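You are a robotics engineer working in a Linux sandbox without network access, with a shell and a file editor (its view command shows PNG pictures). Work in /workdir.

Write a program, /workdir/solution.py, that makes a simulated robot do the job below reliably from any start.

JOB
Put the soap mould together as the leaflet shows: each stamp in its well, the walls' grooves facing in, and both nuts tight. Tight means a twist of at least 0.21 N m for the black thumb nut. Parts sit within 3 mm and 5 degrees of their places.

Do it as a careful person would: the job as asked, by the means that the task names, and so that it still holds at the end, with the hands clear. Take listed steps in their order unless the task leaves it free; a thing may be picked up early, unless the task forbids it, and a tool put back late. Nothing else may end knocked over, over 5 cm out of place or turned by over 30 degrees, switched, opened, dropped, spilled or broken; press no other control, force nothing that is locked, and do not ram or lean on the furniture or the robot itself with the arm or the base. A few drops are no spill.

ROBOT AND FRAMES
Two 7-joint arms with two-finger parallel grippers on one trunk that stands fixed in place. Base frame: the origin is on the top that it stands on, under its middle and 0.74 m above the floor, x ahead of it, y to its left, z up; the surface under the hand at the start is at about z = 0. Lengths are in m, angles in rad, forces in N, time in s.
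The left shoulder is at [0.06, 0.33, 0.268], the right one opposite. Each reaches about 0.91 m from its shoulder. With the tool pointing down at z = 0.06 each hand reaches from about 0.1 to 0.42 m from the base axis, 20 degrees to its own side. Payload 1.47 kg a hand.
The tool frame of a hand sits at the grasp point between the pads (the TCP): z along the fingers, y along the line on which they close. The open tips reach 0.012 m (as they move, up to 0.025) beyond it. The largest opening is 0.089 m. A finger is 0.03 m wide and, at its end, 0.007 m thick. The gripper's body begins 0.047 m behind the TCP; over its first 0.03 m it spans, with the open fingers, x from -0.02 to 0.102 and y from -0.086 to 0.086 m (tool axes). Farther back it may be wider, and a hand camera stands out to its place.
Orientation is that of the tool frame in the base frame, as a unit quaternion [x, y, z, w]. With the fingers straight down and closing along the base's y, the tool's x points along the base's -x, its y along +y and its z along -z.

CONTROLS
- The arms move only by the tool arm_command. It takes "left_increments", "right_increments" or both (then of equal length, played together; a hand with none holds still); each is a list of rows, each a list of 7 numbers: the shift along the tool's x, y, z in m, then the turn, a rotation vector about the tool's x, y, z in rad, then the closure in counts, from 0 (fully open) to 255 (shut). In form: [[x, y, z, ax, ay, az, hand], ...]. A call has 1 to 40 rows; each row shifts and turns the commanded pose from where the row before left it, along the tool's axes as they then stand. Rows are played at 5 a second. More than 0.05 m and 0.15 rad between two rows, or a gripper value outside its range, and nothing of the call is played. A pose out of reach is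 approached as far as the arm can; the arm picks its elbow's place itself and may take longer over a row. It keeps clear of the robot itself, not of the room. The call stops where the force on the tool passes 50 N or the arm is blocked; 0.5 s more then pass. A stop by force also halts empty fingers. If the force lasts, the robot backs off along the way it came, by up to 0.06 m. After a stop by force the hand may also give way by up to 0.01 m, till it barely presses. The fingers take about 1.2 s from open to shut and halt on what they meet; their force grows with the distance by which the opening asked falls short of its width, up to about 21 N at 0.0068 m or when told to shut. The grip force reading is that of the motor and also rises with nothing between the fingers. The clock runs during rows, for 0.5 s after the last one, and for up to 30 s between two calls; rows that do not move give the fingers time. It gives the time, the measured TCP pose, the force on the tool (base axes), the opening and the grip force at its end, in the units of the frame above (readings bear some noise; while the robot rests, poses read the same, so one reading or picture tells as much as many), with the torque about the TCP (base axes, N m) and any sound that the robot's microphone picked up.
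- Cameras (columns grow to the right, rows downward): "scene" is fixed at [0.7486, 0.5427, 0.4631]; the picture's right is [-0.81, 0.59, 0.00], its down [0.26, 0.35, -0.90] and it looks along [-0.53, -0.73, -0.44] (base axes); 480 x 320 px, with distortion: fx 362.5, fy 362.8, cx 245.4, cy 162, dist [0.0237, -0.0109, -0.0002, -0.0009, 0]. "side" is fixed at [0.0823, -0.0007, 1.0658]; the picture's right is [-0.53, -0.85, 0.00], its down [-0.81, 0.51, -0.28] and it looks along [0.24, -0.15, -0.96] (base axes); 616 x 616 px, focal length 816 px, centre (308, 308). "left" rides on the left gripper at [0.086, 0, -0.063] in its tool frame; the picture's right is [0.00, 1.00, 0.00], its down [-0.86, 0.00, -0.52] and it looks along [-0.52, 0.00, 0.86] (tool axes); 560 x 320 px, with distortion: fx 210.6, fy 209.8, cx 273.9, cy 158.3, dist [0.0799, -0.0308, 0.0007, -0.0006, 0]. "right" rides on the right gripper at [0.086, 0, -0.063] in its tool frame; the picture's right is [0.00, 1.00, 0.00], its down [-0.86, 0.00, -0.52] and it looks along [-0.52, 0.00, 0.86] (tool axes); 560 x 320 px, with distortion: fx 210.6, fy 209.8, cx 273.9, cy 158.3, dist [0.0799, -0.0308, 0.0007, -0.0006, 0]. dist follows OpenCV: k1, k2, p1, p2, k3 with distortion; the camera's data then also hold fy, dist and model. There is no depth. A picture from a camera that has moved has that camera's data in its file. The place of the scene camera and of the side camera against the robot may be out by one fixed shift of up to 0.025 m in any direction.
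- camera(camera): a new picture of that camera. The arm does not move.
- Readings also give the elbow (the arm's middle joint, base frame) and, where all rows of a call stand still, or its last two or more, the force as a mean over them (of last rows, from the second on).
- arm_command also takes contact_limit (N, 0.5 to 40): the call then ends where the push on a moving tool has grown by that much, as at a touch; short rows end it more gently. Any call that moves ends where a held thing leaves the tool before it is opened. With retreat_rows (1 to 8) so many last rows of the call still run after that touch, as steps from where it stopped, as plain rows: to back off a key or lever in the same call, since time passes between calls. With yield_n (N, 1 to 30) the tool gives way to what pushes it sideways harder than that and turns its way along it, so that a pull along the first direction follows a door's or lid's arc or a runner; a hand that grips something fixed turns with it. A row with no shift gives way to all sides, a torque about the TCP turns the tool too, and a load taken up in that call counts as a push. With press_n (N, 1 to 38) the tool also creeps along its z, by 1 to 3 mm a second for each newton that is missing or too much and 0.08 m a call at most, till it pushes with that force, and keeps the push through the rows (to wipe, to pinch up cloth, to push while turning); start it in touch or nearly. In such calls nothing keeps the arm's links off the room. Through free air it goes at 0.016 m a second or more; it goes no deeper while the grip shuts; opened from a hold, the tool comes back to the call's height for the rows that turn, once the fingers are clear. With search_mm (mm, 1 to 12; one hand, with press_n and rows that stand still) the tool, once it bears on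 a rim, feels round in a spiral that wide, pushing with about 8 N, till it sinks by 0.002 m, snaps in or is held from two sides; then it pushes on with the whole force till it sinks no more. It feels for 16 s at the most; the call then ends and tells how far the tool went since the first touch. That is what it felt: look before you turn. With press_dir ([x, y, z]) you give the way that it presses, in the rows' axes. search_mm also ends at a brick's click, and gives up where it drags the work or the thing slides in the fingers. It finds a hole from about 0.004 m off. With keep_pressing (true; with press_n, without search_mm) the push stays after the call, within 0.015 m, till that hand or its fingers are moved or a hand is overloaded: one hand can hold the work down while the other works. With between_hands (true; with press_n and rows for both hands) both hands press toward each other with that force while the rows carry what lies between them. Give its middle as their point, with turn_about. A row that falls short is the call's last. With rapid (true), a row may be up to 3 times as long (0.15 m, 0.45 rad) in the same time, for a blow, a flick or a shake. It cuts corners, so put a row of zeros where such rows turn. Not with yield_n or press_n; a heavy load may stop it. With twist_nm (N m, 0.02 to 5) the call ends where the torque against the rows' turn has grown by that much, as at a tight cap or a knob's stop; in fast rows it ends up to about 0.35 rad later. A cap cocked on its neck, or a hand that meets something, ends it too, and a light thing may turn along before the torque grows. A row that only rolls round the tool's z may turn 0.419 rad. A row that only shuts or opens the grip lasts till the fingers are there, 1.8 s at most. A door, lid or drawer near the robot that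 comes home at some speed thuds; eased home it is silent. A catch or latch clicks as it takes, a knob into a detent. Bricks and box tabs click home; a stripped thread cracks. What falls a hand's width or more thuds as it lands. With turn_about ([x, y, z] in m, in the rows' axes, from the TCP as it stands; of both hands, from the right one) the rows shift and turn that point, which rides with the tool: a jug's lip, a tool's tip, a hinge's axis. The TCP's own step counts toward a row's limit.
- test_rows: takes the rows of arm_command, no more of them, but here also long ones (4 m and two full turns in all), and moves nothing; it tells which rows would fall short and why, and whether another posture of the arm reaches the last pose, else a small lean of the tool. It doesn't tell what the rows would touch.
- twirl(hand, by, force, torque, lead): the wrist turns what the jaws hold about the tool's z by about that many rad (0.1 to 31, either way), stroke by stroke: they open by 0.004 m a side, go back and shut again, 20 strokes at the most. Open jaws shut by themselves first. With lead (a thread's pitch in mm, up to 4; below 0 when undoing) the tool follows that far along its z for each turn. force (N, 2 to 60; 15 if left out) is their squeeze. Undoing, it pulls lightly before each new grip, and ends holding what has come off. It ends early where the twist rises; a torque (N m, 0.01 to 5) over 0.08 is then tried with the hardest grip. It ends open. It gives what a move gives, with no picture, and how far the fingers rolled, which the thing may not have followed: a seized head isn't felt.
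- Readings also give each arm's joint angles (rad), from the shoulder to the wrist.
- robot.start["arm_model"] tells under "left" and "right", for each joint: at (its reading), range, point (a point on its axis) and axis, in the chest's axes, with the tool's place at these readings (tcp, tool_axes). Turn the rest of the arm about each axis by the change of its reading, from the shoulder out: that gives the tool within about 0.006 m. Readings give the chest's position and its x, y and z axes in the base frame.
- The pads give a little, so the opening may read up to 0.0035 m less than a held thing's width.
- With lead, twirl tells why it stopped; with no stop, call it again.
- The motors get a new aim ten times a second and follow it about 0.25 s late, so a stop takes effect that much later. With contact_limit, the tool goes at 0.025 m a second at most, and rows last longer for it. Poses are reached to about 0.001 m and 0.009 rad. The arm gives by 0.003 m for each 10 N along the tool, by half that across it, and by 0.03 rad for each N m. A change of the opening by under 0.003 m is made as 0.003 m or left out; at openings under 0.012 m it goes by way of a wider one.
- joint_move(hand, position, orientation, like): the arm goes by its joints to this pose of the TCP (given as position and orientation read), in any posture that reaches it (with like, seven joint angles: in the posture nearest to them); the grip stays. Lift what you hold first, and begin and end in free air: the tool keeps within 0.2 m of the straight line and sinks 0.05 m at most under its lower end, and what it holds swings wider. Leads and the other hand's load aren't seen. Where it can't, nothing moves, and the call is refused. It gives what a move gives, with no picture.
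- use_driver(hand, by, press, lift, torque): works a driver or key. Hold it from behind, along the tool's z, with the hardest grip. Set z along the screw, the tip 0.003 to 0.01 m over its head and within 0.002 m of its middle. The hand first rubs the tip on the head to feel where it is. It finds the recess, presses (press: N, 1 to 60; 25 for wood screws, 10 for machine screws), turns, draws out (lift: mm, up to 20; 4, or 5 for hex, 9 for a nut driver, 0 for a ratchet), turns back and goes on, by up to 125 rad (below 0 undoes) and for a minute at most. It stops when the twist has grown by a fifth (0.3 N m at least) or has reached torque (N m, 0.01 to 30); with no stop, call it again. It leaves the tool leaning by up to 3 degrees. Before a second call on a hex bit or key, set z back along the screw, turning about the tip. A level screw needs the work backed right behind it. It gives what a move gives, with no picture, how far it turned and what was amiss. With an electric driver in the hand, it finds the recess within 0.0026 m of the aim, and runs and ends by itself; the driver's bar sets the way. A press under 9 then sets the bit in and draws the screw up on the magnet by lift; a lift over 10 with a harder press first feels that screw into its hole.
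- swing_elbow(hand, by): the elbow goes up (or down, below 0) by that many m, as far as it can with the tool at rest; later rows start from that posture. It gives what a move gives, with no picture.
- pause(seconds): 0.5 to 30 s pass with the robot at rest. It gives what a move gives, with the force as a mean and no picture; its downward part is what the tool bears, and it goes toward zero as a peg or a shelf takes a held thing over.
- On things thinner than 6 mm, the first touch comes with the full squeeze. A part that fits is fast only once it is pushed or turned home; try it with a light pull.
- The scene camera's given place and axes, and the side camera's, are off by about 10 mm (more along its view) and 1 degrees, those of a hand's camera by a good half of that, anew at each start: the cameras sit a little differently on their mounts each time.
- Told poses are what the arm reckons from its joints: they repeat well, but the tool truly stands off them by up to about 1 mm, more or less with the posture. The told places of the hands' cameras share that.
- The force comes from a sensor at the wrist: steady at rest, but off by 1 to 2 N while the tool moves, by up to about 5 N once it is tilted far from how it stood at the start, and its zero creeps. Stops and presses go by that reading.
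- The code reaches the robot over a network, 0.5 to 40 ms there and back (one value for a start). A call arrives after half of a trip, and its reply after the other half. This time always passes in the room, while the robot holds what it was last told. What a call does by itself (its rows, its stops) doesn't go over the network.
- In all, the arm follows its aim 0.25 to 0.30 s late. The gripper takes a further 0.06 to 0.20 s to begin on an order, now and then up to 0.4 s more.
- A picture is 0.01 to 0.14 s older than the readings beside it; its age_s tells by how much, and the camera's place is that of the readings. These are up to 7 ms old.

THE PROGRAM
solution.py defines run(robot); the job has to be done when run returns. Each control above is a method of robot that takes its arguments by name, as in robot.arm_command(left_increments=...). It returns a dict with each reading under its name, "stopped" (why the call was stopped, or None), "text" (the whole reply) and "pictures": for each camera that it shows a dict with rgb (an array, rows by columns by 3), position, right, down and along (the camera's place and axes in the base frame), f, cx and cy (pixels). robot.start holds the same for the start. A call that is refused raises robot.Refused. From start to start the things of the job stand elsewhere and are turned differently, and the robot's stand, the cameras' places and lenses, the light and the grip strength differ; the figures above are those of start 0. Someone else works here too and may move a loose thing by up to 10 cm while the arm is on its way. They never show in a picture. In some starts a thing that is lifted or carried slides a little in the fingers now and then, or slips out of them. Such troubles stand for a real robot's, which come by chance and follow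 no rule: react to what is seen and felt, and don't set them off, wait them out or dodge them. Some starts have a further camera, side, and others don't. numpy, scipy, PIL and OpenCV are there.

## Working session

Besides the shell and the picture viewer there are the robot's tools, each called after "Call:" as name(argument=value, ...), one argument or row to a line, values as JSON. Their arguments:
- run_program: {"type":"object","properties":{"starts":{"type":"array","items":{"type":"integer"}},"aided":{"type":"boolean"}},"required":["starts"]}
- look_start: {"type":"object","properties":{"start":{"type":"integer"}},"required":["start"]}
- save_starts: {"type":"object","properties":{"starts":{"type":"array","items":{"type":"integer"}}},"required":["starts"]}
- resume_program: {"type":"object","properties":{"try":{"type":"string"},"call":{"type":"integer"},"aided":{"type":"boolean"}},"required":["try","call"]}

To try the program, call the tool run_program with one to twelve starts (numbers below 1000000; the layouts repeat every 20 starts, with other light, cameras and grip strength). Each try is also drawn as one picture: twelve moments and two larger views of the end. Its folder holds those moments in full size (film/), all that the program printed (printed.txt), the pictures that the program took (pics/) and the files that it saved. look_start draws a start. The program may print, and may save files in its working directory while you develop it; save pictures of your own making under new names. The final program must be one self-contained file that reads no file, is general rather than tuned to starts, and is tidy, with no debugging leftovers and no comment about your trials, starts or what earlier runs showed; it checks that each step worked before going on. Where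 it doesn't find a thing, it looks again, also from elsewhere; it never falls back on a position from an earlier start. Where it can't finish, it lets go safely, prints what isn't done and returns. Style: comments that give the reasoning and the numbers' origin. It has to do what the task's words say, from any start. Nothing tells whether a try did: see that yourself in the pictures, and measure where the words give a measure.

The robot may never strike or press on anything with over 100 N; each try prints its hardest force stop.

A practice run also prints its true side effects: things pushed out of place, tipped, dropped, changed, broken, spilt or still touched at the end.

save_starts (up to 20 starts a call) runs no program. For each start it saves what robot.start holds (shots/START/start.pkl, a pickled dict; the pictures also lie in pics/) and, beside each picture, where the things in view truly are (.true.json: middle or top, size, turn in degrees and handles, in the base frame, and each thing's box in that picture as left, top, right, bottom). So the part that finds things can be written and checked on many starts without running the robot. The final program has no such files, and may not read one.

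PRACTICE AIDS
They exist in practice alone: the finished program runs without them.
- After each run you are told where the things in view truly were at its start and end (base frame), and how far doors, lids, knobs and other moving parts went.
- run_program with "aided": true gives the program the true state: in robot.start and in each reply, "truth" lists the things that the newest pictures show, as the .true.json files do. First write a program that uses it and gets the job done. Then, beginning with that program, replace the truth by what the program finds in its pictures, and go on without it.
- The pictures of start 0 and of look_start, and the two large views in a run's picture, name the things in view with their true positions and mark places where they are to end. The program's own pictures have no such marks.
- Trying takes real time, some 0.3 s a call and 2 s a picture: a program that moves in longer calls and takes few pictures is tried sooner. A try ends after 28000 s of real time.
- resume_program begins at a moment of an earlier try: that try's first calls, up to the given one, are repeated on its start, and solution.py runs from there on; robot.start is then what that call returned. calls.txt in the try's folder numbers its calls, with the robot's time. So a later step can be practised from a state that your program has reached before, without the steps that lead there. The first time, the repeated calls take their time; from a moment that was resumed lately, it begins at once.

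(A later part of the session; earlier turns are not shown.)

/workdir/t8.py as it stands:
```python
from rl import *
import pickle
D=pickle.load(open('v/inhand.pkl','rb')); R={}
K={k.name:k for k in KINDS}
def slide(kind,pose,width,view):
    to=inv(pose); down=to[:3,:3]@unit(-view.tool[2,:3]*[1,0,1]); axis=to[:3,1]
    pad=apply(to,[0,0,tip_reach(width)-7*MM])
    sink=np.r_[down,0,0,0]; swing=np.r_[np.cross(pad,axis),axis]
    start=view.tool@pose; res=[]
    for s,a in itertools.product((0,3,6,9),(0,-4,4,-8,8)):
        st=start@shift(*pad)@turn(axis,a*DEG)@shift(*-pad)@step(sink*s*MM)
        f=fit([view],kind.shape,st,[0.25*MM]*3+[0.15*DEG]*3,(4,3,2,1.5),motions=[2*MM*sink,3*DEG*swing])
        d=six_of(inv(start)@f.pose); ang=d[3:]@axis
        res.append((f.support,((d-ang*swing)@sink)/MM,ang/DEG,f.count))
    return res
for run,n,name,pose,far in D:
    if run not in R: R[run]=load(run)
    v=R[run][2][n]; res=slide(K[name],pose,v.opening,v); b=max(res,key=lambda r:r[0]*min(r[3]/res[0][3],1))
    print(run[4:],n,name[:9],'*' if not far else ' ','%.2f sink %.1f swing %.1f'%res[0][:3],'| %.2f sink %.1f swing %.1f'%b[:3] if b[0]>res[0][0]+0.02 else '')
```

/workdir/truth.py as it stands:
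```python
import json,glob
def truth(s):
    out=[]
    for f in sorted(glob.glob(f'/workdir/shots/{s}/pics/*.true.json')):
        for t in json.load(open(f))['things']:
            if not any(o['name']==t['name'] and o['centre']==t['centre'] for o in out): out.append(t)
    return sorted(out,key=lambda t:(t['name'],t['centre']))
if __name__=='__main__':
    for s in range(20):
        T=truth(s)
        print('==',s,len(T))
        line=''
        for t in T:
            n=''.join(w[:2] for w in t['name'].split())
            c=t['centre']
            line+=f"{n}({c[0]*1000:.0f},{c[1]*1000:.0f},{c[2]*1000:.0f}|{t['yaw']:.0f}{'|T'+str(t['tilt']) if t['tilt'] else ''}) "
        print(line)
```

```bash
cd /workdir && ls runs | tail -8; cat t9.py; cat rl.py off.py lg.py; cut -c1-170 runs/019_start21/dev.txt | tail -40
```

```text
015_start36
015_start38
016_start0
017_start0
018_start0
019_start0
019_start21
019_start27
from rl import *
import pickle
D=pickle.load(open('v/inhand.pkl','rb')); K={k.name:k for k in KINDS}
log,H,W,B=load('019_start0'); ims=[]
for run,n,name,pose,far in D:
    if run=='019_start0' and n in (454,522,596,630,635,720):
        v=W[n]; ims.append(draw(v,[(K[name].shape,v.tool@pose)],3,0.7,True)[:,690:960])
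save(ims,6)
v=W[522]; save([draw(v,[(BASE,B['left'])],3,0.7)],1,'v/b.png')
# views of a run with its mounts
from off import *
from truth import truth
import re,glob
def load(run):
    log,H,V=views_of(run); B={}
    def P(g):
        x=np.array(g,float); M=shift(*x[:3]*MM); M[:3,:3]=Rotation.from_euler('xyz',x[3:],degrees=True).as_matrix(); return M
    pat=r'<(\S+) (\S+) (\S+)\|r(\S+) p(\S+) y(\S+)>'
    for l in open(glob.glob(f'runs/{run}*')[0]+'/dev.txt'):
        m=re.match(r'\d+ base (\w+) '+pat+r' .* mount '+pat,l)
        if m: B[m.group(1)]=P(m.groups()[1:7]); H[m.group(1)].mount=P(m.groups()[7:])
    W={}
    for n in V:
        for v in V[n]: v.mask_fingers(); W[v.call]=v
    return log,H,W,B
# offline helpers
from main import *
import dev, time
np.set_printoptions(suppress=True,precision=2,linewidth=170)
class FH:
    def __init__(s,name): s.name=name; s.mount=np.eye(4); s.opening=0.089
def views_of(run):
    log=dev.read(run); H={n:FH(n) for n in ('left','right')}; V={'left':[],'right':[]}
    for i,(name,kw,r) in enumerate(log):
        for n in H:
            if n+'_opening' in r: H[n].opening=r[n+'_opening']; H[n].pose=shift(*r[n+'_position'])
        if name=='camera' and kw['camera'] in H:
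            n=kw['camera']; v=View(r['pictures'][n],H[n]); v.raw=r['pictures'][n]['rgb']; v.call=i; V[n].append(v)
    return log,H,V
def draw(v,items,sc=2,gamma=1.0,mask=False):
    im=cv2.resize((255*(v.raw/255.)**gamma).astype(np.uint8),None,fx=sc,fy=sc,interpolation=cv2.INTER_CUBIC)
    for it in items:
        shape,pose=it[:2]
        pts=shape.visible_edges(apply(inv(pose),v.pose[:3,3]))[0]
        if not len(pts): continue
        for u in v.project(apply(pose,pts)):
            if abs(u).max()<2000: cv2.circle(im,tuple(((u+0.5)*sc-0.5).round().astype(int)),1 if sc>2 else 0,it[2] if len(it)>2 else (0,255,0),-1)
    if mask:
        m=cv2.resize(v.fingers,None,fx=sc,fy=sc,interpolation=cv2.INTER_NEAREST)
        cv2.drawContours(im,cv2.findContours(m,cv2.RETR_LIST,cv2.CHAIN_APPROX_NONE)[0],-1,(255,0,255),1)
    return im
def save(ims,cols,name='v/a.png'):
    H=max(i.shape[0] for i in ims);W=max(i.shape[1] for i in ims)
    ims=[cv2.copyMakeBorder(np.ascontiguousarray(i if i.ndim==3 else np.dstack([i]*3)).clip(0,255).astype(np.uint8),0,H-i.shape[0],0,W-i.shape[1],cv2.BORDER_CONSTANT) for i in ims]
    while len(ims)%cols: ims.append(np.zeros_like(ims[0]))
    cv2.imwrite(name,np.vstack([np.hstack(ims[i:i+cols]) for i in range(0,len(ims),cols)])[:,:,::-1])
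def ps(p): 
    s=six_of(p); return np.r_[s[:3]*1000,s[3:]/DEG]
import sys,dev,re,numpy as np
np.set_printoptions(suppress=True,precision=1,linewidth=200)
run=sys.argv[1]; a=int(sys.argv[2]); b=int(sys.argv[3])
import glob
run=glob.glob(f'runs/{run}*')[0]
for i,(name,kw,r) in enumerate(dev.read(run)):
    if not a<=i<=b or name=='start': continue
    if name=='camera': print(i,'camera',kw['camera']); continue
    if 'refused' in r: print(i,name,'REFUSED',r['refused']); continue
    h=kw.get('hand') or ('left' if 'left_increments' in kw else 'right')
    rows=np.array(kw.get(h+'_increments',[[0]*7]))
    o={k:(round(v,3) if isinstance(v,float) else v) for k,v in kw.items() if 'incr' not in k}
    if name=='test_rows': print(i,'test',h,r['text'][:150].replace('\n',' ')); continue
    st=(r.get('stopped') or '').replace('the force on the tool changed by as much as was asked','touch').replace("; the commanded pose now lies on the row's line, as far along as the tool got",'').replace('stopped in row ','R').replace(' hand','')
    print(i,'' if name=='arm_command' else name,h[0],len(rows),rows[:,:3].sum(0)*1000,int(rows[-1,6]),o or '','->',np.array(r[h+'_position'])*1000,'F',np.array(r[h+'_ft_force']),*(('M',np.array(r[h+'_mean force'])) if h+'_mean force' in r else ()),'T',np.array(r[h+'_wrist_torque'])*100,'o',r[h+'_opening'],st,r.get('sound',''))
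92   measure lavender stamp <228.1 -551.6 7.2|r1.4 p0.4 y8.6> 0.71 -> <228.2 -551.7 7.2|r0.0 p0.0 y8.6> 0.71
94   last look [-0.4 -0.2 -0.3]m 0.62 102.75
94   measure lavender stamp <228.0 -551.8 7.0|r-0.5 p0.9 y-0.0> 0.67 -> <228.2 -551.8 7.2|r-0.0 p0.0 y0.0> 0.66
97   shut 0.0360 [-0.40 0.10 0.20] [-0.02 -0.05 0.00]
98   in hand <-2.2 -0.2 -2.0|r-0.0 p-3.0 y0.0> 0.56 81.91
103   in hand <0.9 -0.2 1.4|r-0.0 p-0.5 y0.0> 0.63 80.92
103   base <0.1 0.1 0.0|r-0.0 p0.0 y-0.0> 0.70 390.42
105   in hand <1.8 -0.1 2.5|r-0.0 p-1.4 y0.0> 0.57 79.88
105   SLID <1.8 -0.1 2.5|r-0.0 p-1.4 y0.0>
107   feed [0.3 1.1 5.2]m [0.50 0.80 -0.10] [-20.0 -20.0 0.0]m True
109   feed [0.7 1.2 4.0]m [0.50 1.30 0.40] [10.0 -20.0 0.0]m True
110   in hand <-0.9 -0.0 -0.3|r-0.0 p-0.3 y0.0> 0.36 80.86 <-1.5 0.2 -2.1|r-0.0 p-3.0 y-0.0> 0.44
110   SLID <-1.5 0.2 -2.1|r-0.0 p-3.0 y-0.0>
112   feed [0.1 0.8 2.2]m [-0.50 -0.40 0.80] [-0.06 -0.02 0.03] True
113   in hand <5.3 -0.4 4.2|r-0.0 p1.0 y-0.0> 0.39 77.92
113   SLID <5.3 -0.4 4.2|r-0.0 p1.0 y-0.0>
115   feed [2.4 3.2 6.1]m [0.30 0.60 0.00] [0.0 -30.0 0.0]m True
116   in hand <-1.6 -0.2 -1.1|r-0.0 p-0.9 y0.0> 0.38 78.78 <8.8 -0.2 3.1|r-0.0 p6.9 y-0.0> 0.49
116   SLID <8.8 -0.2 3.1|r-0.0 p6.9 y-0.0>
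118   feed [6.2 7.5 13.4]m [0.20 0.20 -0.20] [-10.0 -20.0 0.0]m True
119   in hand <-4.6 0.0 -5.2|r-0.0 p1.3 y-0.0> 0.53 78.00 <-5.2 0.2 -5.6|r-0.0 p-4.8 y-0.0> 0.59
119   SLID <-5.2 0.2 -5.6|r-0.0 p-4.8 y-0.0>
121   feed [6.4 7.0 6.0]m [-0.30 0.00 -0.20] [-40.0 -10.0 -10.0]m True
122   in hand <4.3 -0.2 4.3|r-0.0 p0.1 y-0.0> 0.50 74.00
122   SLID <4.3 -0.2 4.3|r-0.0 p0.1 y-0.0>
124   feed [7.1 7.7 9.2]m [0.90 1.40 -0.20] [0.01 -0.07 0.00] True
125   in hand <-2.2 -0.0 -1.1|r-0.0 p3.1 y-0.0> 0.43 75.00 <-4.9 -0.2 -1.7|r-0.0 p-2.3 y-0.0> 0.52
125   SLID <-4.9 -0.2 -1.7|r-0.0 p-2.3 y-0.0>
130   in hand <-5.4 0.3 -3.0|r-0.0 p-0.4 y0.0> 0.62 81.76
130   SLID <-5.4 0.3 -3.0|r-0.0 p-0.4 y0.0>
130   base <-0.2 0.1 -0.0|r-0.0 p0.0 y0.0> 0.73 378.15
132   in hand <-1.6 0.2 -1.3|r-0.0 p2.0 y-0.0> 0.58 81.80 <-3.0 -0.2 -1.9|r-0.0 p1.3 y-0.0> 0.65
132   SLID <-3.0 -0.2 -1.9|r-0.0 p1.3 y-0.0>
134   feed [-0.3 -0.1 1.6]m [-0.40 0.30 0.10] [-0.02 -0.05 0.01] True
136   feed [-0.7 -0.3 1.5]m [-0.70 -0.60 0.80] [-10.0 0.0 10.0]m True
137   in hand <0.6 -0.1 0.5|r-0.0 p-0.3 y0.0> 0.46 82.60 <8.9 -0.0 4.7|r0.0 p2.9 y0.0> 0.52
137   SLID <8.9 -0.0 4.7|r0.0 p2.9 y0.0>
139   feed [3.7 3.9 7.8]m [-0.10 0.10 -0.40] [20.0 -40.0 10.0]m True
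140   in hand <-1.7 0.1 -2.0|r-0.0 p0.7 y0.0> 0.42 79.00 <-1.2 -0.3 0.6|r0.0 p-8.9 y-0.0> 0.57
140   SLID <-1.2 -0.3 0.6|r0.0 p-8.9 y-0.0>
```

```bash
cd /workdir && grep -v -E "measure|last look|refresh|found|shut" runs/019_start0/dev.txt | cut -c1-150 | sed -n 1,175p
```

```text
47 rough base <360.1 -154.4 34.0|r0.2 p0.4 y92.4> 0.77
62 calibration 0.73
62 base right <367.3 -155.3 33.0|r0.0 p-0.0 y-87.8> 0.73 mount <-5.4 -3.6 2.7|r-0.4 p-0.3 y0.2>
79 calibration 0.82
79 base left <367.5 -155.2 33.0|r0.0 p-0.0 y-87.9> 0.82 mount <-6.2 0.3 -9.9|r0.4 p-0.2 y0.2>
79 leaflet <583.3 -154.9 134.9|r0.4 p-60.9 y-0.2>
86 direct lavender stamp right <5.3 0.0 24.9|r180.0 p12.0 y-0.0> 0.0540 7.42 [-0.54 -0.59 0.70 3.11 0.67 0.82 0.02] 1.36
96   stopped short 0.0007 stopped in row 6 (right hand): the force on the tool changed by as much as was asked; the commanded pose now lies on the row
99   in hand <-2.5 -0.1 -1.6|r0.0 p1.1 y0.0> 0.66 84.73
104   in hand <-1.2 -0.0 -0.5|r-0.0 p-0.6 y0.0> 0.72 83.65
104   base <-0.1 -0.2 -0.0|r-0.0 p0.0 y-0.0> 0.69 369.74
106   in hand <-0.4 -0.1 -0.4|r0.0 p0.6 y0.0> 0.57 85.02
109   feed [0.3 0.3 0.1]m [0.20 -0.30 0.40] [0.02 0.07 -0.01] True
113   check lavender stamp <-0.8 0.3 -0.5|r0.1 p-0.5 y-0.0> 0.75 54.09
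121 direct lavender stamp right <-2.5 0.0 26.6|r180.0 p12.0 y-0.0> 0.0540 3.00 [-0.17 -0.52 0.00 3.11 -0.24 0.73 -0.79] 1.43
133   in hand <3.3 -0.2 2.1|r-0.0 p-1.1 y0.0> 0.44 76.59
138   in hand <-6.2 0.1 -4.5|r0.0 p0.6 y0.0> 0.70 83.01
138   SLID <-6.2 0.1 -4.5|r0.0 p0.6 y0.0>
138   base <-0.4 0.0 0.0|r-0.0 p0.0 y0.0> 0.72 270.60
140   in hand <3.4 0.1 2.7|r0.0 p-4.1 y-0.0> 0.53 77.90
140   SLID <3.4 0.1 2.7|r0.0 p-4.1 y-0.0>
142   feed [-0.1 0.6 4.5]m [0.30 0.00 0.30] [0.01 0.05 0.01] True
144   feed [-0.6 0.6 4.0]m [0.00 0.20 0.60] [-0.01 0.06 0.01] True
145   in hand <0.3 0.2 0.4|r0.0 p-1.4 y-0.0> 0.48 77.74 <-7.5 -0.2 -5.7|r0.0 p4.1 y-0.0> 0.62
145   SLID <-7.5 -0.2 -5.7|r0.0 p4.1 y-0.0>
149   check lavender stamp <-0.9 -1.3 -0.3|r-2.5 p1.5 y-0.0> 0.86 92.43
157 direct pine stamp right <0.0 0.0 23.5|r180.0 p-0.0 y0.0> 0.0480 0.55 [-0.14 0.02 0.00 2.65 0.01 0.54 0.07] 1.00
169   in hand <2.3 -0.1 1.9|r-0.0 p-5.3 y0.0> 0.53 75.91
174   in hand <-5.5 -0.0 -3.3|r0.0 p1.5 y0.0> 0.75 80.70
174   SLID <-5.5 -0.0 -3.3|r0.0 p1.5 y0.0>
174   base <-0.0 -0.0 -0.0|r-0.0 p0.0 y0.1> 0.66 362.20
176   in hand <0.6 0.0 0.4|r0.0 p0.0 y0.0> 0.73 79.73
179   feed [0.1 0.1 0.8]m [0.20 -0.20 0.40] [-0.02 0.07 0.01] True
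183   check pine stamp <0.0 1.0 -3.0|r1.8 p3.1 y0.0> 0.52 84.15
191   check pine stamp <-1.4 2.8 2.2|r6.5 p3.6 y0.2> 0.60 254.86
191 MISHAP the pine stamp does not sit right 
197 direct pine stamp right <-2.9 0.0 24.6|r180.0 p12.0 y-0.0> 0.0540 0.94 [0.55 -0.11 0.00 2.72 0.01 0.57 0.16] 1.36
208   in hand <-2.4 0.0 -0.4|r0.0 p-1.6 y-0.0> 0.63 80.04
213   in hand <-0.4 -0.1 -0.0|r0.0 p-0.8 y-0.0> 0.72 79.83
213   base <-0.3 -0.1 -0.0|r0.0 p-0.0 y0.1> 0.66 331.70
215   in hand <0.2 0.0 -0.2|r-0.0 p-0.3 y0.0> 0.65 80.01
217   feed [-0.2 -0.5 0.2]m [0.40 0.30 0.40] [-0.05 0.05 0.01] True
221   check pine stamp <1.0 -1.1 -1.9|r-0.6 p-0.9 y0.0> 0.74 94.13
229 direct pine stamp right <0.0 0.0 23.5|r180.0 p-0.0 y0.0> 0.0540 0.25 [-0.30 0.02 0.00 2.67 0.00 0.45 -0.03] 1.00
241   in hand <-3.4 0.1 -2.9|r0.0 p1.8 y0.0> 0.64 83.97
246   in hand <0.2 -0.1 0.6|r0.0 p-1.1 y-0.0> 0.79 82.94
246   base <-0.2 -0.2 -0.0|r-0.0 p-0.0 y0.0> 0.71 396.44
248   in hand <1.1 -0.1 1.3|r-0.0 p-1.3 y0.0> 0.71 82.96
251   feed [0.4 -0.4 -0.2]m [0.00 0.20 0.50] [-0.06 0.00 0.01] True
255   check pine stamp <0.2 0.1 -1.6|r-0.3 p-0.6 y0.0> 0.65 89.03
263 direct honey stamp right <0.0 0.0 23.5|r180.0 p-0.0 y0.0> 0.0540 0.30 [-0.26 0.19 0.00 2.41 -0.02 0.62 -0.13] 1.00
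274   in hand <-2.3 -0.1 -2.1|r-0.0 p-1.4 y0.0> 0.62 79.87
279   in hand <-0.3 -0.0 -0.5|r0.0 p-2.6 y-0.0> 0.83 79.66
279   base <-0.2 -0.3 0.0|r0.0 p-0.0 y0.0> 0.70 249.30
281   in hand <1.6 -0.0 1.6|r-0.0 p-3.0 y0.0> 0.67 77.82
281   SLID <1.6 -0.0 1.6|r-0.0 p-3.0 y0.0>
283   feed [0.3 0.7 4.2]m [1.60 0.60 -0.50] [-30.0 30.0 10.0]m True
285   feed [0.6 0.6 2.4]m [1.60 0.50 0.30] [-40.0 10.0 10.0]m True
286   in hand <-0.4 -0.0 -0.3|r-0.0 p-1.5 y0.0> 0.57 77.72
288   feed [0.7 0.6 2.1]m [0.50 0.50 1.30] [-0.06 0.00 0.02] True
289   in hand <-0.4 -0.2 0.1|r-0.0 p-2.6 y0.0> 0.60 77.52
291   feed [0.7 0.5 2.2]m [-0.40 0.20 1.40] [-0.07 -0.01 0.01] True
292   in hand <0.1 -0.1 0.6|r-0.0 p-3.4 y0.0> 0.62 76.61
294   feed [1.0 0.7 1.9]m [0.00 0.30 1.00] [-0.05 0.03 0.01] True
295   in hand <-0.6 -0.0 0.1|r-0.0 p-2.7 y0.0> 0.61 77.45
296   feed [1.9 0.5 1.8]m [-2.20 -0.30 7.00] [-0.09 0.00 0.01] False
297   in hand <0.3 -0.0 -0.3|r-0.0 p2.7 y-0.0> 0.53 77.97
298   feed [1.9 0.5 1.6]m [-2.70 -1.10 9.10] [-0.13 0.08 -0.02] False
299   in hand <0.9 -0.1 0.3|r-0.0 p1.8 y-0.0> 0.57 78.92
304   in hand <-1.9 0.0 -1.4|r0.0 p1.8 y0.0> 0.82 79.79
304   base <0.2 -0.4 0.0|r-0.0 p-0.0 y0.0> 0.71 245.60
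306   in hand <0.4 0.2 0.7|r-0.0 p0.8 y-0.0> 0.66 77.90
308   feed [0.6 0.3 5.0]m [0.60 0.70 0.10] [-20.0 20.0 10.0]m True
310   feed [1.1 0.4 3.5]m [1.40 0.80 0.30] [-10.0 20.0 20.0]m True
311   in hand <0.1 -0.1 -0.2|r-0.0 p2.7 y-0.0> 0.64 78.93
314   feed [1.0 0.5 1.6]m [0.70 0.60 0.50] [10.0 -10.0 20.0]m True
315   in hand <-1.5 -0.1 -1.3|r-0.0 p3.0 y-0.0> 0.50 80.89 <0.3 -0.1 0.8|r-0.0 p-3.6 y0.0> 0.59
317   feed [1.0 0.5 1.6]m [1.10 0.40 0.70] [-0.04 0.07 0.02] True
318   in hand <-0.5 0.1 -0.6|r-0.0 p2.0 y-0.0> 0.46 79.85 <0.6 0.1 1.0|r-0.0 p-4.1 y-0.0> 0.59
320   feed [1.0 0.5 1.6]m [0.10 0.60 0.70] [-0.06 0.02 0.02] True
321   in hand <-0.6 -0.0 -0.8|r-0.0 p2.7 y-0.0> 0.50 79.89 <-0.4 -0.0 0.2|r0.0 p-3.2 y-0.0> 0.62
322   feed [2.0 0.5 1.6]m [0.20 0.70 5.50] [-0.07 0.09 0.05] False
323   in hand <2.4 -0.1 1.3|r-0.0 p1.3 y-0.0> 0.54 76.97
323   SLID <2.4 -0.1 1.3|r-0.0 p1.3 y-0.0>
324   feed [3.1 2.1 2.7]m [-1.10 2.80 10.00] [-0.01 0.10 0.00] False
325   in hand <-0.3 0.2 -0.3|r-0.0 p0.9 y-0.0> 0.50 76.99
330   in hand <-3.6 0.0 -2.5|r0.0 p-0.3 y-0.0> 0.81 79.75
330   SLID <-3.6 0.0 -2.5|r0.0 p-0.3 y-0.0>
330   base <0.0 -0.1 0.0|r-0.0 p-0.0 y-0.0> 0.72 240.60
332   in hand <1.0 0.1 1.2|r-0.0 p0.3 y-0.0> 0.66 77.90
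335   feed [0.1 -0.4 0.4]m [0.40 0.30 0.20] [-0.08 0.05 0.02] True
339   check honey stamp <-0.5 0.2 2.4|r-0.9 p-1.1 y0.0> 0.77 91.18
347 direct honey stamp right <0.0 0.0 23.5|r180.0 p-0.0 y0.0> 0.0540 0.37 [-0.09 0.15 0.00 2.47 -0.01 0.58 0.43] 1.04
359   in hand <-2.2 0.0 -2.1|r0.0 p-4.6 y-0.0> 0.66 78.75
364   in hand <-1.3 -0.1 -1.0|r0.0 p1.7 y0.0> 0.73 80.72
364   base <0.1 0.4 0.0|r0.0 p0.0 y-0.1> 0.68 375.43
366   in hand <-0.8 -0.1 -1.0|r0.0 p2.8 y0.0> 0.56 81.82
368   feed [-0.3 0.0 1.5]m [0.50 0.20 -0.30] [-0.04 0.07 0.02] True
370   feed [-0.5 -0.3 1.1]m [0.10 0.20 0.80] [-0.07 0.08 0.02] True
374   check honey stamp <0.4 0.4 0.9|r-1.6 p0.9 y-0.0> 0.89 59.73
382 direct long wall left <0.0 -0.0 -27.0|r-0.0 p-0.0 y0.0> 0.0280 0.41 [0.79 -0.38 0.00 3.00 -0.00 0.52 -0.78] 1.00
393   in hand <0.2 -0.0 -0.3|r-0.0 p0.2 y-0.0> 0.89 65.54
398   in hand <0.0 -0.0 -0.0|r-0.0 p0.1 y-0.0> 0.81 71.48
398   base <0.3 0.0 -0.0|r-0.0 p0.0 y-0.0> 0.79 261.77
400   in hand <0.0 -0.0 -0.1|r-0.0 p0.1 y-0.0> 0.80 71.47
402   feed [0.2 -0.2 34.7]m [-0.30 -0.30 -0.50] [0.03 -0.05 0.03] True
405   feed [-0.1 -0.1 -0.5]m [-0.90 0.30 2.00] [0.28 0.02 0.07] True
409   check long wall <-1.1 -0.3 0.3|r-0.0 p0.6 y-0.1> 0.92 103.51
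416 direct long wall left <0.0 0.0 27.0|r180.0 p-0.0 y0.0> 0.0280 1.00 [0.66 -0.22 0.00 2.87 -0.00 0.50 2.23] 1.00
427   in hand <0.3 -0.1 0.3|r0.0 p-0.3 y-0.1> 0.79 71.06
429 MISHAP the long wall slipped out of the fingers <290.6 149.1 144.9|r-0.1 p0.1 y89.9>
436 direct long wall left <0.0 0.0 27.0|r180.0 p-0.0 y0.0> 0.0280 1.01 [0.67 -0.21 0.00 2.85 0.00 0.51 2.24] 1.00
447   in hand <-0.2 -0.1 0.2|r0.0 p0.0 y-0.0> 0.79 65.20
452   in hand <0.2 0.1 0.3|r-0.0 p-0.4 y0.0> 0.71 71.09 <-1.0 -0.1 -0.9|r0.0 p0.6 y-0.1> 0.85
452   SLID <-1.0 -0.1 -0.9|r0.0 p0.6 y-0.1>
452   base <0.4 -0.2 -0.0|r-0.0 p0.0 y0.0> 0.72 170.02
454   in hand <1.5 0.2 1.3|r-0.0 p-1.0 y0.1> 0.69 71.05 <3.7 0.5 3.3|r-0.1 p-1.7 y0.2> 0.76
454   SLID <3.7 0.5 3.3|r-0.1 p-1.7 y0.2>
456   feed [0.5 -0.5 39.2]m [-0.10 -0.10 -0.60] [0.01 -0.05 0.04] True
458   feed [0.1 -0.2 37.6]m [0.20 -0.50 0.30] [0.12 -0.09 0.10] True
459   in hand <0.4 0.0 0.3|r-0.0 p0.1 y0.1> 0.89 65.05
461   feed [0.4 -0.7 36.4]m [0.30 -1.20 0.10] [0.01 -0.05 0.01] True
462   in hand <-0.1 -0.0 -0.2|r0.0 p0.7 y0.1> 0.86 65.14
464   feed [0.6 -0.6 24.7]m [0.50 -0.20 -0.80] [0.05 -0.01 0.07] True
465   in hand <-1.4 -0.1 0.8|r0.0 p6.5 y0.2> 0.78 64.22 <-1.7 -0.1 0.1|r0.0 p8.4 y0.1> 0.86
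465   SLID <-1.7 -0.1 0.1|r0.0 p8.4 y0.1>
467   feed [0.3 -2.1 26.0]m [-0.50 -2.20 0.50] [0.00 -0.03 0.15] True
468   in hand <-0.4 -0.1 0.3|r0.0 p5.4 y0.0> 0.76 64.39
468   SLID <-0.4 -0.1 0.3|r0.0 p5.4 y0.0>
470   feed [0.4 -1.1 16.8]m [0.20 -1.80 -2.10] [-0.16 -0.02 0.17] True
471   in hand <-0.1 -0.1 -0.1|r0.0 p2.1 y-0.0> 0.79 64.00 <-1.5 -0.1 -1.5|r0.0 p3.7 y-0.1> 0.86
471   SLID <-1.5 -0.1 -1.5|r0.0 p3.7 y-0.1>
474   feed [0.4 0.3 0.1]m [-0.60 0.70 -0.60] [0.02 -0.04 0.08] True
478   check long wall <0.1 0.3 -0.5|r0.0 p0.4 y-0.3> 0.90 95.76
486 direct short wall left <-0.0 -0.0 27.0|r180.0 p-0.0 y180.0> 0.0280 0.27 [0.63 0.14 0.00 2.44 -0.00 0.56 -0.94] 1.02
497   in hand <0.6 0.0 -0.3|r0.0 p-0.1 y-0.0> 0.89 63.90
498 MISHAP the short wall slipped out of the fingers <395.2 84.7 57.9|r0.0 p0.0 y89.9>
506 direct short wall left <-0.0 -0.0 27.0|r180.0 p-0.0 y180.0> 0.0280 0.32 [0.34 -0.03 0.00 2.66 0.00 0.51 -1.24] 1.02
517   in hand <0.4 -0.0 -0.3|r-0.0 p0.1 y0.0> 0.86 63.11
522   in hand <0.2 -0.0 -0.2|r0.0 p0.2 y-0.0> 0.82 64.73
522   base <-0.0 1.5 -0.0|r0.0 p0.0 y0.0> 0.67 326.89
524   in hand <0.2 -0.0 -0.2|r0.0 p0.1 y-0.0> 0.82 64.65
526   feed [-0.4 -0.3 36.4]m [-0.60 -0.20 0.00] [0.00 -0.08 0.03] True
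529   feed [-2.9 0.0 27.3]m [-3.70 0.70 2.20] [0.02 -0.02 0.06] True
530   in hand <0.5 -0.2 0.7|r0.1 p-0.4 y0.0> 0.54 64.21 <-0.0 -0.0 1.4|r-0.0 p8.4 y0.0> 0.76
530   SLID <-0.0 -0.0 1.4|r-0.0 p8.4 y0.0>
533   feed [-0.7 -0.2 -0.0]m [-1.60 -0.10 0.30] [0.03 -0.06 0.04] True
537   check short wall <-0.2 0.1 -0.6|r-0.1 p0.3 y-0.3> 0.95 64.10
544 direct short wall left <-0.0 -0.0 27.0|r180.0 p-0.0 y180.0> 0.0280 0.28 [0.62 0.14 0.00 2.44 0.01 0.57 -0.96] 7.81
555   in hand <0.7 0.0 -0.5|r0.0 p-0.0 y0.0> 0.87 63.98
562   in hand <-0.0 0.0 -0.1|r-0.0 p-0.2 y-0.0> 0.73 62.28
562   base <0.2 -0.0 -0.1|r-0.0 p-0.0 y0.0> 0.78 302.74
564   in hand <-0.1 0.1 -0.0|r-0.0 p-0.1 y-0.0> 0.76 62.28
566   feed [0.1 -0.5 35.4]m [-0.70 -0.20 0.00] [0.03 -0.10 0.03] True
569   feed [0.1 -0.3 1.4]m [-0.40 0.00 -0.40] [0.06 -0.05 0.05] True
573   check short wall <0.4 -0.3 -1.4|r-0.0 p0.2 y0.0> 0.90 65.03
580 direct long divider left <0.0 0.0 27.0|r180.0 p-0.0 y0.0> 0.0220 0.28 [0.57 -0.08 0.00 2.72 0.00 0.50 -1.00] 1.00
591   in hand <-1.0 -0.2 -0.6|r0.0 p0.9 y-0.1> 0.90 40.52
596   in hand <-0.3 0.0 -2.3|r-0.0 p1.0 y-0.0> 0.76 40.38
596   SLID <-0.3 0.0 -2.3|r-0.0 p1.0 y-0.0>
596   base <0.6 -0.6 -0.0|r-0.0 p0.0 y-0.1> 0.66 205.25
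598   in hand <-0.5 0.0 -0.4|r-0.0 p0.0 y-0.0> 0.78 40.34
602   feed [0.8 -0.9 1.1]m [-0.40 0.00 0.80] [0.16 -0.06 0.02] True
606   check long divider <0.2 0.1 1.7|r179.8 p-0.6 y-0.1> 0.72 82.98
613   check long divider <1.2 -0.2 -0.2|r-0.7 p-0.2 y-0.1> 0.65 310.05
619 direct cross divider left <27.0 0.0 27.0|r180.0 p-0.0 y0.0> 0.0220 0.27 [0.62 0.29 0.00 2.22 -0.00 0.63 -0.95] 1.03
630   in hand <2.0 0.1 -0.8|r0.0 p-2.4 y0.1> 0.74 26.86
635   in hand <-0.4 0.0 0.1|r0.0 p-0.3 y0.0> 0.87 26.01
635   base <-0.1 -0.1 -0.1|r-0.0 p0.0 y0.0> 0.80 354.67
637   in hand <-2.4 -0.1 1.4|r0.0 p2.2 y-0.1> 0.85 24.56
637   SLID <-2.4 -0.1 1.4|r0.0 p2.2 y-0.1>
639   feed [0.5 -0.5 39.0]m [-0.30 -0.40 0.50] [0.01 -0.07 0.01] True
641   feed [0.0 -0.8 38.8]m [-0.30 0.00 0.50] [-0.01 -0.09 0.02] True
642   in hand <-0.3 -0.0 0.5|r0.0 p0.7 y-0.0> 0.75 24.18
644   feed [0.7 -1.3 38.7]m [-0.60 0.10 0.90] [0.01 -0.08 0.02] True
```

```bash
cd /workdir && grep -v -E "measure|last look|refresh|found|shut" runs/019_start0/dev.txt | cut -c1-150 | sed -n 176,260p; export OMP_NUM_THREADS=1; time python t8.py | head -120
```

```text
645   in hand <-0.1 -0.0 0.3|r0.0 p0.3 y-0.0> 0.68 24.43
647   feed [-0.6 -1.3 38.0]m [-2.10 -0.20 1.30] [30.0 -10.0 20.0]m True
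648   in hand <-0.1 -0.1 0.4|r0.0 p0.1 y-0.0> 0.82 24.65
650   feed [-1.7 -1.3 37.0]m [-3.70 0.60 2.40] [0.07 0.06 0.04] True
651   in hand <-0.3 -0.1 0.5|r0.0 p0.3 y-0.0> 0.79 24.50
654   feed [-0.9 -0.9 1.2]m [-4.00 0.00 3.80] [0.06 0.34 -0.01] False
658   check cross divider <-0.2 -0.1 0.2|r0.0 p-0.3 y-0.3> 0.84 45.73
665 direct cross divider left <27.0 0.0 27.0|r180.0 p-0.0 y0.0> 0.0220 0.32 [0.35 0.14 0.00 2.45 0.01 0.56 -1.23] 3.13
676   in hand <0.1 -0.1 0.6|r0.0 p0.7 y-0.0> 0.74 24.94
681   in hand <1.3 0.1 -0.5|r0.0 p-2.1 y0.1> 0.83 26.28
681   SLID <1.3 0.1 -0.5|r0.0 p-2.1 y0.1>
681   base <0.2 0.0 -0.1|r-0.0 p0.0 y0.1> 0.81 351.76
683   in hand <-1.6 -0.0 0.5|r0.0 p1.7 y-0.0> 0.82 25.24
683   SLID <-1.6 -0.0 0.5|r0.0 p1.7 y-0.0>
687   feed [0.0 -0.9 0.1]m [-0.40 0.10 0.70] [-0.01 -0.08 0.01] True
691   check cross divider <0.2 -0.4 0.3|r-179.9 p0.4 y-0.0> 0.84 43.52
698   check cross divider <-0.8 -0.5 -0.9|r-0.1 p0.0 y-0.0> 0.91 165.11
704 direct clamp bar right <0.0 0.0 20.1|r180.0 p-0.0 y0.0> 0.0320 0.25 [-0.50 0.01 0.00 2.67 0.00 0.46 -0.43] 1.04
715   in hand <0.0 0.2 0.4|r-0.0 p0.2 y0.1> 0.81 46.10
720   in hand <0.3 -0.0 -1.5|r0.0 p-1.4 y-0.1> 0.85 51.38
720   SLID <0.3 -0.0 -1.5|r0.0 p-1.4 y-0.1>
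720   base <0.1 -0.2 -0.0|r0.0 p-0.0 y-0.1> 0.64 87.00
722   in hand <0.0 0.0 0.1|r-0.0 p-0.1 y-0.0> 0.81 50.93
726   feed [-0.1 0.1 -1.8]m [0.30 0.40 0.30] [-0.17 0.01 0.01] True
730   check clamp bar <0.2 -0.4 0.4|r0.0 p0.2 y0.0> 0.74 126.82
743 direct thumb nut right <0.0 0.0 19.9|r180.0 p-0.0 y0.0> 0.0480 0.41 [-0.05 -0.23 0.00 2.95 0.00 0.41 1.52] 1.00
755   in hand <0.4 0.0 0.6|r-0.0 p-0.7 y0.0> 0.58 78.00
760   in hand <-1.7 -0.0 -1.5|r-0.0 p-0.9 y0.0> 0.52 78.94
760   base <-0.1 0.1 0.0|r-0.0 p-0.0 y-0.0> 0.72 219.69
762   in hand <2.5 -0.0 1.4|r0.0 p-1.7 y-0.0> 0.53 75.00
762   SLID <2.5 -0.0 1.4|r0.0 p-1.7 y-0.0>
764   feed [0.6 0.8 1.0]m [0.40 0.40 0.20] [40.0 40.0 40.0]m True
817   twirl 38.00 [-0.5 -0.3 -7.6]m [0.10 0.00 -0.10] [0.41 0.04 0.38 2.35 -0.02 0.76 0.52] the twist at the wrist rose to the torque asked for
821   check thumb nut <0.2 -0.7 -0.8|r0.7 p-1.0 y-0.0> 0.58 76.13
872 direct thumb nut right <-4.2 0.0 19.6|r180.0 p-12.0 y0.0> 0.0480 0.31 [-0.74 0.08 0.00 2.69 0.07 0.30 -0.35] 1.36
884   in hand <-0.6 -0.0 -0.8|r0.0 p-1.9 y0.0> 0.47 79.00
889   in hand <-1.9 0.0 -1.4|r-0.0 p-4.4 y0.0> 0.49 81.00
889   SLID <-1.9 0.0 -1.4|r-0.0 p-4.4 y0.0>
889   base <0.4 -0.5 -0.0|r-0.0 p-0.0 y0.1> 0.83 176.90
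891   in hand <-0.3 -0.0 -0.2|r-0.0 p-1.0 y0.0> 0.50 81.00
893   feed [0.8 -0.1 -1.0]m [0.20 -0.60 0.10] [0.07 0.06 0.05] True
946   twirl 37.99 [-0.2 -0.3 -8.2]m [0.10 -0.60 -0.70] [0.16 -0.35 -0.03 2.75 -0.01 0.74 -0.49] the twist at the wrist rose to the torque asked for
950   check thumb nut <0.5 -0.4 -1.3|r0.8 p1.1 y0.0> 0.64 73.40
start0 99 lavender  * 0.62 sink 0.2 swing -0.3 
start0 104 lavender    0.52 sink -0.2 swing 0.7 | 0.59 sink -1.2 swing -4.0
start0 106 lavender    0.52 sink 0.3 swing -0.6 
start0 133 lavender  * 0.39 sink -0.3 swing 0.0 | 0.49 sink -1.4 swing 5.2
start0 138 lavender    0.45 sink 0.7 swing 1.3 | 0.56 sink -1.1 swing -3.4
start0 140 lavender    0.53 sink -0.0 swing 4.6 
start0 145 lavender    0.57 sink 0.2 swing -1.2 
start0 169 pine stam * 0.47 sink 0.3 swing 1.4 | 0.50 sink -0.5 swing 4.5
start0 174 pine stam   0.42 sink -0.0 swing 2.1 | 0.45 sink 10.4 swing -0.9
start0 176 pine stam   0.41 sink -0.4 swing 3.2 | 0.49 sink -0.9 swing 5.2
start0 208 pine stam * 0.52 sink -0.2 swing -1.6 | 0.58 sink -1.6 swing 6.0
start0 213 pine stam   0.43 sink -1.2 swing 3.6 | 0.69 sink -1.5 swing 6.0
start0 215 pine stam   0.54 sink -0.8 swing 3.6 | 0.61 sink -1.0 swing 6.0
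start0 241 pine stam * 0.60 sink 0.1 swing 0.2 
start0 246 pine stam   0.53 sink -0.4 swing 1.2 | 0.65 sink -1.7 swing 6.0
start0 248 pine stam   0.59 sink -0.5 swing 1.5 | 0.69 sink -1.1 swing 3.5
start0 274 honey sta * 0.46 sink -0.1 swing 2.6 | 0.67 sink -1.2 swing 9.4
start0 279 honey sta   0.54 sink -0.1 swing 5.7 
start0 281 honey sta   0.66 sink -0.8 swing 5.3 
start0 286 honey sta   0.48 sink 0.2 swing 2.8 | 0.59 sink -1.3 swing 9.0
start0 289 honey sta   0.50 sink 0.2 swing 2.0 | 0.58 sink -1.4 swing 8.9
start0 292 honey sta   0.47 sink 0.1 swing 1.6 | 0.57 sink -1.4 swing 8.7
start0 295 honey sta   0.55 sink 0.2 swing 1.9 
start0 297 honey sta   0.53 sink 0.1 swing 1.8 
start0 299 honey sta   0.55 sink -0.1 swing 2.3 
start0 304 honey sta   0.57 sink -0.4 swing 4.1 
start0 306 honey sta   0.64 sink -1.0 swing 3.7 
start0 311 honey sta   0.62 sink -0.2 swing 1.9 
start0 315 honey sta   0.48 sink -0.1 swing 3.1 
start0 318 honey sta   0.45 sink -0.2 swing 2.7 
start0 321 honey sta   0.51 sink 0.0 swing 2.5 | 0.53 sink -1.4 swing 8.0
start0 323 honey sta   0.54 sink -0.1 swing 2.0 
start0 325 honey sta   0.48 sink 0.0 swing 1.4 | 0.50 sink 0.1 swing 1.8
start0 330 honey sta   0.62 sink -0.4 swing 4.7 
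start0 332 honey sta   0.58 sink -0.9 swing 3.6 | 0.65 sink 12.0 swing 5.8
start0 359 honey sta * 0.44 sink -0.4 swing 5.6 | 0.62 sink -1.0 swing 11.3
start0 364 honey sta   0.40 sink -0.0 swing 4.3 | 0.62 sink -1.3 swing 8.7
start0 366 honey sta   0.45 sink 0.3 swing 3.3 | 0.49 sink -0.8 swing 7.2
start0 393 long wall * 0.88 sink -0.2 swing 0.1 
start0 398 long wall   0.82 sink -0.2 swing 0.2 
start0 400 long wall   0.79 sink -0.3 swing 0.3 
start0 427 long wall * 0.77 sink -0.1 swing 0.0 
start0 447 long wall * 0.79 sink -0.1 swing 0.2 
start0 452 long wall   0.71 sink -0.4 swing 0.5 
start0 454 long wall   0.70 sink -0.5 swing 0.5 
start0 459 long wall   0.70 sink -0.2 swing -0.2 
start0 462 long wall   0.65 sink -0.3 swing -0.2 | 0.70 sink -1.1 swing 0.9
start0 465 long wall   0.74 sink -2.2 swing -5.6 | 0.76 sink -2.1 swing -6.4
start0 468 long wall   0.57 sink -0.7 swing -3.1 | 0.73 sink -1.8 swing -12.2
start0 471 long wall   0.50 sink -0.1 swing -4.4 | 0.65 sink -0.7 swing -11.9
start0 497 short wal * 0.85 sink -0.0 swing 0.2 
start0 517 short wal * 0.85 sink 0.1 swing 0.2 
start0 522 short wal   0.78 sink 0.0 swing 0.5 
start0 524 short wal   0.79 sink 0.1 swing 0.4 
start0 530 short wal   0.54 sink -2.0 swing -0.7 | 0.69 sink -2.0 swing 9.0
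start0 555 short wal * 0.82 sink 0.0 swing 0.3 
start0 562 short wal   0.73 sink 0.1 swing 0.1 
start0 564 short wal   0.74 sink 0.1 swing 0.1 
start0 591 long divi * 0.78 sink 0.4 swing -0.0 
start0 596 long divi   0.58 sink -0.5 swing -0.5 | 0.74 sink 5.9 swing 2.8
start0 598 long divi   0.59 sink 0.1 swing 0.1 | 0.72 sink 5.5 swing 2.6
start0 630 cross div * 0.65 sink 0.8 swing 1.0 | 0.74 sink 2.5 swing 3.7
start0 635 cross div   0.84 sink -1.3 swing -0.3 
start0 637 cross div   0.84 sink -1.3 swing -0.4 
start0 642 cross div   0.73 sink -1.5 swing -0.8 
start0 645 cross div   0.68 sink -1.3 swing -0.3 
start0 648 cross div   0.78 sink -1.7 swing -0.1 
start0 651 cross div   0.73 sink -1.8 swing -0.4 
start0 676 cross div * 0.71 sink 0.2 swing -0.5 
start0 681 cross div   0.81 sink -0.2 swing -0.3 
start0 683 cross div   0.80 sink -0.3 swing -0.5 
start0 715 clamp bar * 0.81 sink -0.0 swing -0.1 
start0 720 clamp bar   0.85 sink 1.0 swing 1.1 
start0 722 clamp bar   0.80 sink 0.9 swing 1.2 
start0 755 thumb nut * 0.57 sink -0.5 swing 0.4 
start0 760 thumb nut   0.46 sink -0.0 swing 0.7 | 0.49 sink -0.3 swing 2.9
start0 762 thumb nut   0.44 sink -0.1 swing 0.8 
start0 884 thumb nut * 0.46 sink -0.2 swing 2.4 | 0.53 sink -0.8 swing 9.0
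start0 889 thumb nut   0.38 sink 0.4 swing -0.1 | 0.50 sink -0.8 swing 9.5
start0 891 thumb nut   0.39 sink 0.0 swing 2.1 | 0.48 sink -0.6 swing 7.9
start21 98 lavender  * 0.40 sink -0.3 swing 2.9 | 0.54 sink -0.9 swing 9.2
start21 103 lavender    0.65 sink -1.5 swing 4.2 | 0.68 sink -1.5 swing 4.8
start21 105 lavender    0.43 sink -0.6 swing 1.3 | 0.59 sink -1.6 swing 5.2
start21 110 lavender    0.33 sink -0.7 swing 1.5 | 0.39 sink -0.8 swing 8.8
start21 113 lavender    0.38 sink -0.0 swing 0.9 | 0.40 sink 2.3 swing -5.8
start21 116 lavender    0.31 sink 0.5 swing 1.2 | 0.38 sink -1.4 swing 6.8
start21 119 lavender    0.32 sink -0.8 swing -0.9 | 0.44 sink 4.9 swing -4.7
start21 122 lavender    0.44 sink 1.1 swing 3.0 
start21 125 lavender    0.46 sink 0.3 swing 2.3 
start21 130 lavender    0.56 sink -1.1 swing 5.9 | 0.61 sink -1.3 swing 7.3
start21 132 lavender    0.46 sink -0.0 swing 3.0 | 0.53 sink -0.9 swing 5.9
start21 137 lavender    0.34 sink 0.6 swing 0.5 
start21 140 lavender    0.47 sink 1.2 swing 1.2 
start27 94 lavender  * 0.72 sink -0.2 swing -1.7 | 0.74 sink -1.6 swing 7.5
start27 99 lavender    0.80 sink -0.4 swing 0.2 
start27 101 lavender    0.74 sink -0.4 swing 0.0 | 0.79 sink -1.1 swing 2.9
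start27 106 lavender    0.55 sink -0.6 swing 1.2 
start27 109 lavender    0.52 sink -0.4 swing 0.4 
start27 112 lavender    0.56 sink -0.5 swing 0.8 
start27 115 lavender    0.52 sink -0.5 swing 0.3 
start27 139 lavender  * 0.53 sink 0.2 swing -0.5 | 0.58 sink -0.5 swing 4.0
start27 144 lavender    0.75 sink 2.3 swing 4.9 | 0.81 sink 4.3 swing -0.9
start27 146 lavender    0.64 sink 2.3 swing 5.0 | 0.72 sink 4.6 swing -2.0
start27 150 lavender    0.81 sink 3.4 swing 2.1 | 0.85 sink 3.3 swing 2.0
start27 154 lavender    0.71 sink 2.3 swing 6.6 
real	0m10.781s
user	0m9.493s
sys	0m1.079s
```

```bash
cd /workdir && for r in 019_start0 019_start21 019_start27 015_start22 015_start23 015_start27 015_start28 015_start30 015_start34 015_start36 015_start38; do echo $r; stat -c '%w | %y %n' runs/$r/log.pkl runs/$r/calls.txt; done; ls runs/019_start0 | head -20; ls runs/019_start0/pics | wc -l; du -sh runs; df -h /workdir | tail -1; nproc; free -g
```

```text
019_start0
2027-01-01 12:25:31.635000123 +0000 | 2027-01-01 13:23:28.715166350 +0000 runs/019_start0/log.pkl
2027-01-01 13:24:14.527168540 +0000 | 1970-01-01 00:00:00.000000000 +0000 runs/019_start0/calls.txt
019_start21
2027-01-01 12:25:31.383000111 +0000 | 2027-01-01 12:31:32.919017395 +0000 runs/019_start21/log.pkl
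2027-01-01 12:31:58.091018598 +0000 | 1970-01-01 00:00:00.000000000 +0000 runs/019_start21/calls.txt
019_start27
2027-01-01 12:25:30.883000087 +0000 | 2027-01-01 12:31:41.547787048 +0000 runs/019_start27/log.pkl
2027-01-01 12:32:09.551019146 +0000 | 1970-01-01 00:00:00.000000000 +0000 runs/019_start27/calls.txt
015_start22
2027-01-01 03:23:21.689164658 +0000 | 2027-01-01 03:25:27.381170667 +0000 runs/015_start22/log.pkl
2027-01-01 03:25:33.793170974 +0000 | 1970-01-01 00:00:00.000000000 +0000 runs/015_start22/calls.txt
015_start23
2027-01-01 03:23:20.261164590 +0000 | 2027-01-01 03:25:25.461605118 +0000 runs/015_start23/log.pkl
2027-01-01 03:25:31.921170884 +0000 | 1970-01-01 00:00:00.000000000 +0000 runs/015_start23/calls.txt
015_start27
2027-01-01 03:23:19.161164538 +0000 | 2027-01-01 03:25:23.153170465 +0000 runs/015_start27/log.pkl
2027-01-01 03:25:29.645170776 +0000 | 1970-01-01 00:00:00.000000000 +0000 runs/015_start27/calls.txt
015_start28
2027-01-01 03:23:05.629163891 +0000 | 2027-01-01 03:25:09.206213655 +0000 runs/015_start28/log.pkl
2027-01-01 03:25:16.701170157 +0000 | 1970-01-01 00:00:00.000000000 +0000 runs/015_start28/calls.txt
015_start30
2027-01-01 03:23:05.821163900 +0000 | 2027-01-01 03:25:13.549170006 +0000 runs/015_start30/log.pkl
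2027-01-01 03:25:20.849170355 +0000 | 1970-01-01 00:00:00.000000000 +0000 runs/015_start30/calls.txt
015_start34
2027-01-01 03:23:20.521164603 +0000 | 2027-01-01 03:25:23.146362868 +0000 runs/015_start34/log.pkl
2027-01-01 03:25:29.573170772 +0000 | 1970-01-01 00:00:00.000000000 +0000 runs/015_start34/calls.txt
015_start36
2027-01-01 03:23:05.877163903 +0000 | 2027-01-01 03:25:11.302820839 +0000 runs/015_start36/log.pkl
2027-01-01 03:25:18.549170245 +0000 | 1970-01-01 00:00:00.000000000 +0000 runs/015_start36/calls.txt
015_start38
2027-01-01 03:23:05.661163892 +0000 | 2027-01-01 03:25:10.431524641 +0000 runs/015_start38/log.pkl
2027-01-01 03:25:17.441170192 +0000 | 1970-01-01 00:00:00.000000000 +0000 runs/015_start38/calls.txt
calls.txt
dev.txt
film
film.png
log.pkl
pics
printed.txt
solution.py
444
754M	runs
/dev/vda        252G  2.3G   79G   3% /
2
               total        used        free      shared  buff/cache   available
Mem:               3           0           3           0           0           3
Swap:              0           0           0
```

```bash
cd /workdir && ls -l --time-style=full-iso runs/019_start0/pics | awk '{print $7,$9}' | cut -c1-8,19- | grep png | awk 'NR%12==0' | tr '\n' ';'; echo; head -5 runs/019_start0/calls.txt | cut -c1-200; tail -3 runs/019_start0/calls.txt | cut -c1-200; cat runs/019_start0/printed.txt
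```

```text
00:00:00 035_right.png;00:00:00 081_left.png;00:00:00 126_right.png;00:00:00 183_right.png;00:00:00 233_right.png;00:00:00 288_right.png;00:00:00 333_right.png;00:00:00 377_right.png;00:00:00 429_left.png;00:00:00 484_left.png;00:00:00 531_left.png;00:00:00 584_left.png;00:00:00 636_left.png;00:00:00 685_left.png;00:00:00 733_left.png;00:00:00 787_right.png;00:00:00 889_left.png;00:00:00 928_right.png;
1 2.3 s joint_move
2 4.9 s joint_move
3 7.1 s joint_move
4 8.9 s joint_move
5 10.9 s joint_move
949 1664.8 s arm_command
950 1664.8 s camera
951 1666.3 s joint_move
Trying again: the pine stamp does not sit right.
Trying again: the long wall slipped out of the fingers.
Trying again: the short wall slipped out of the fingers.
The mould is together and both nuts are tight.
```

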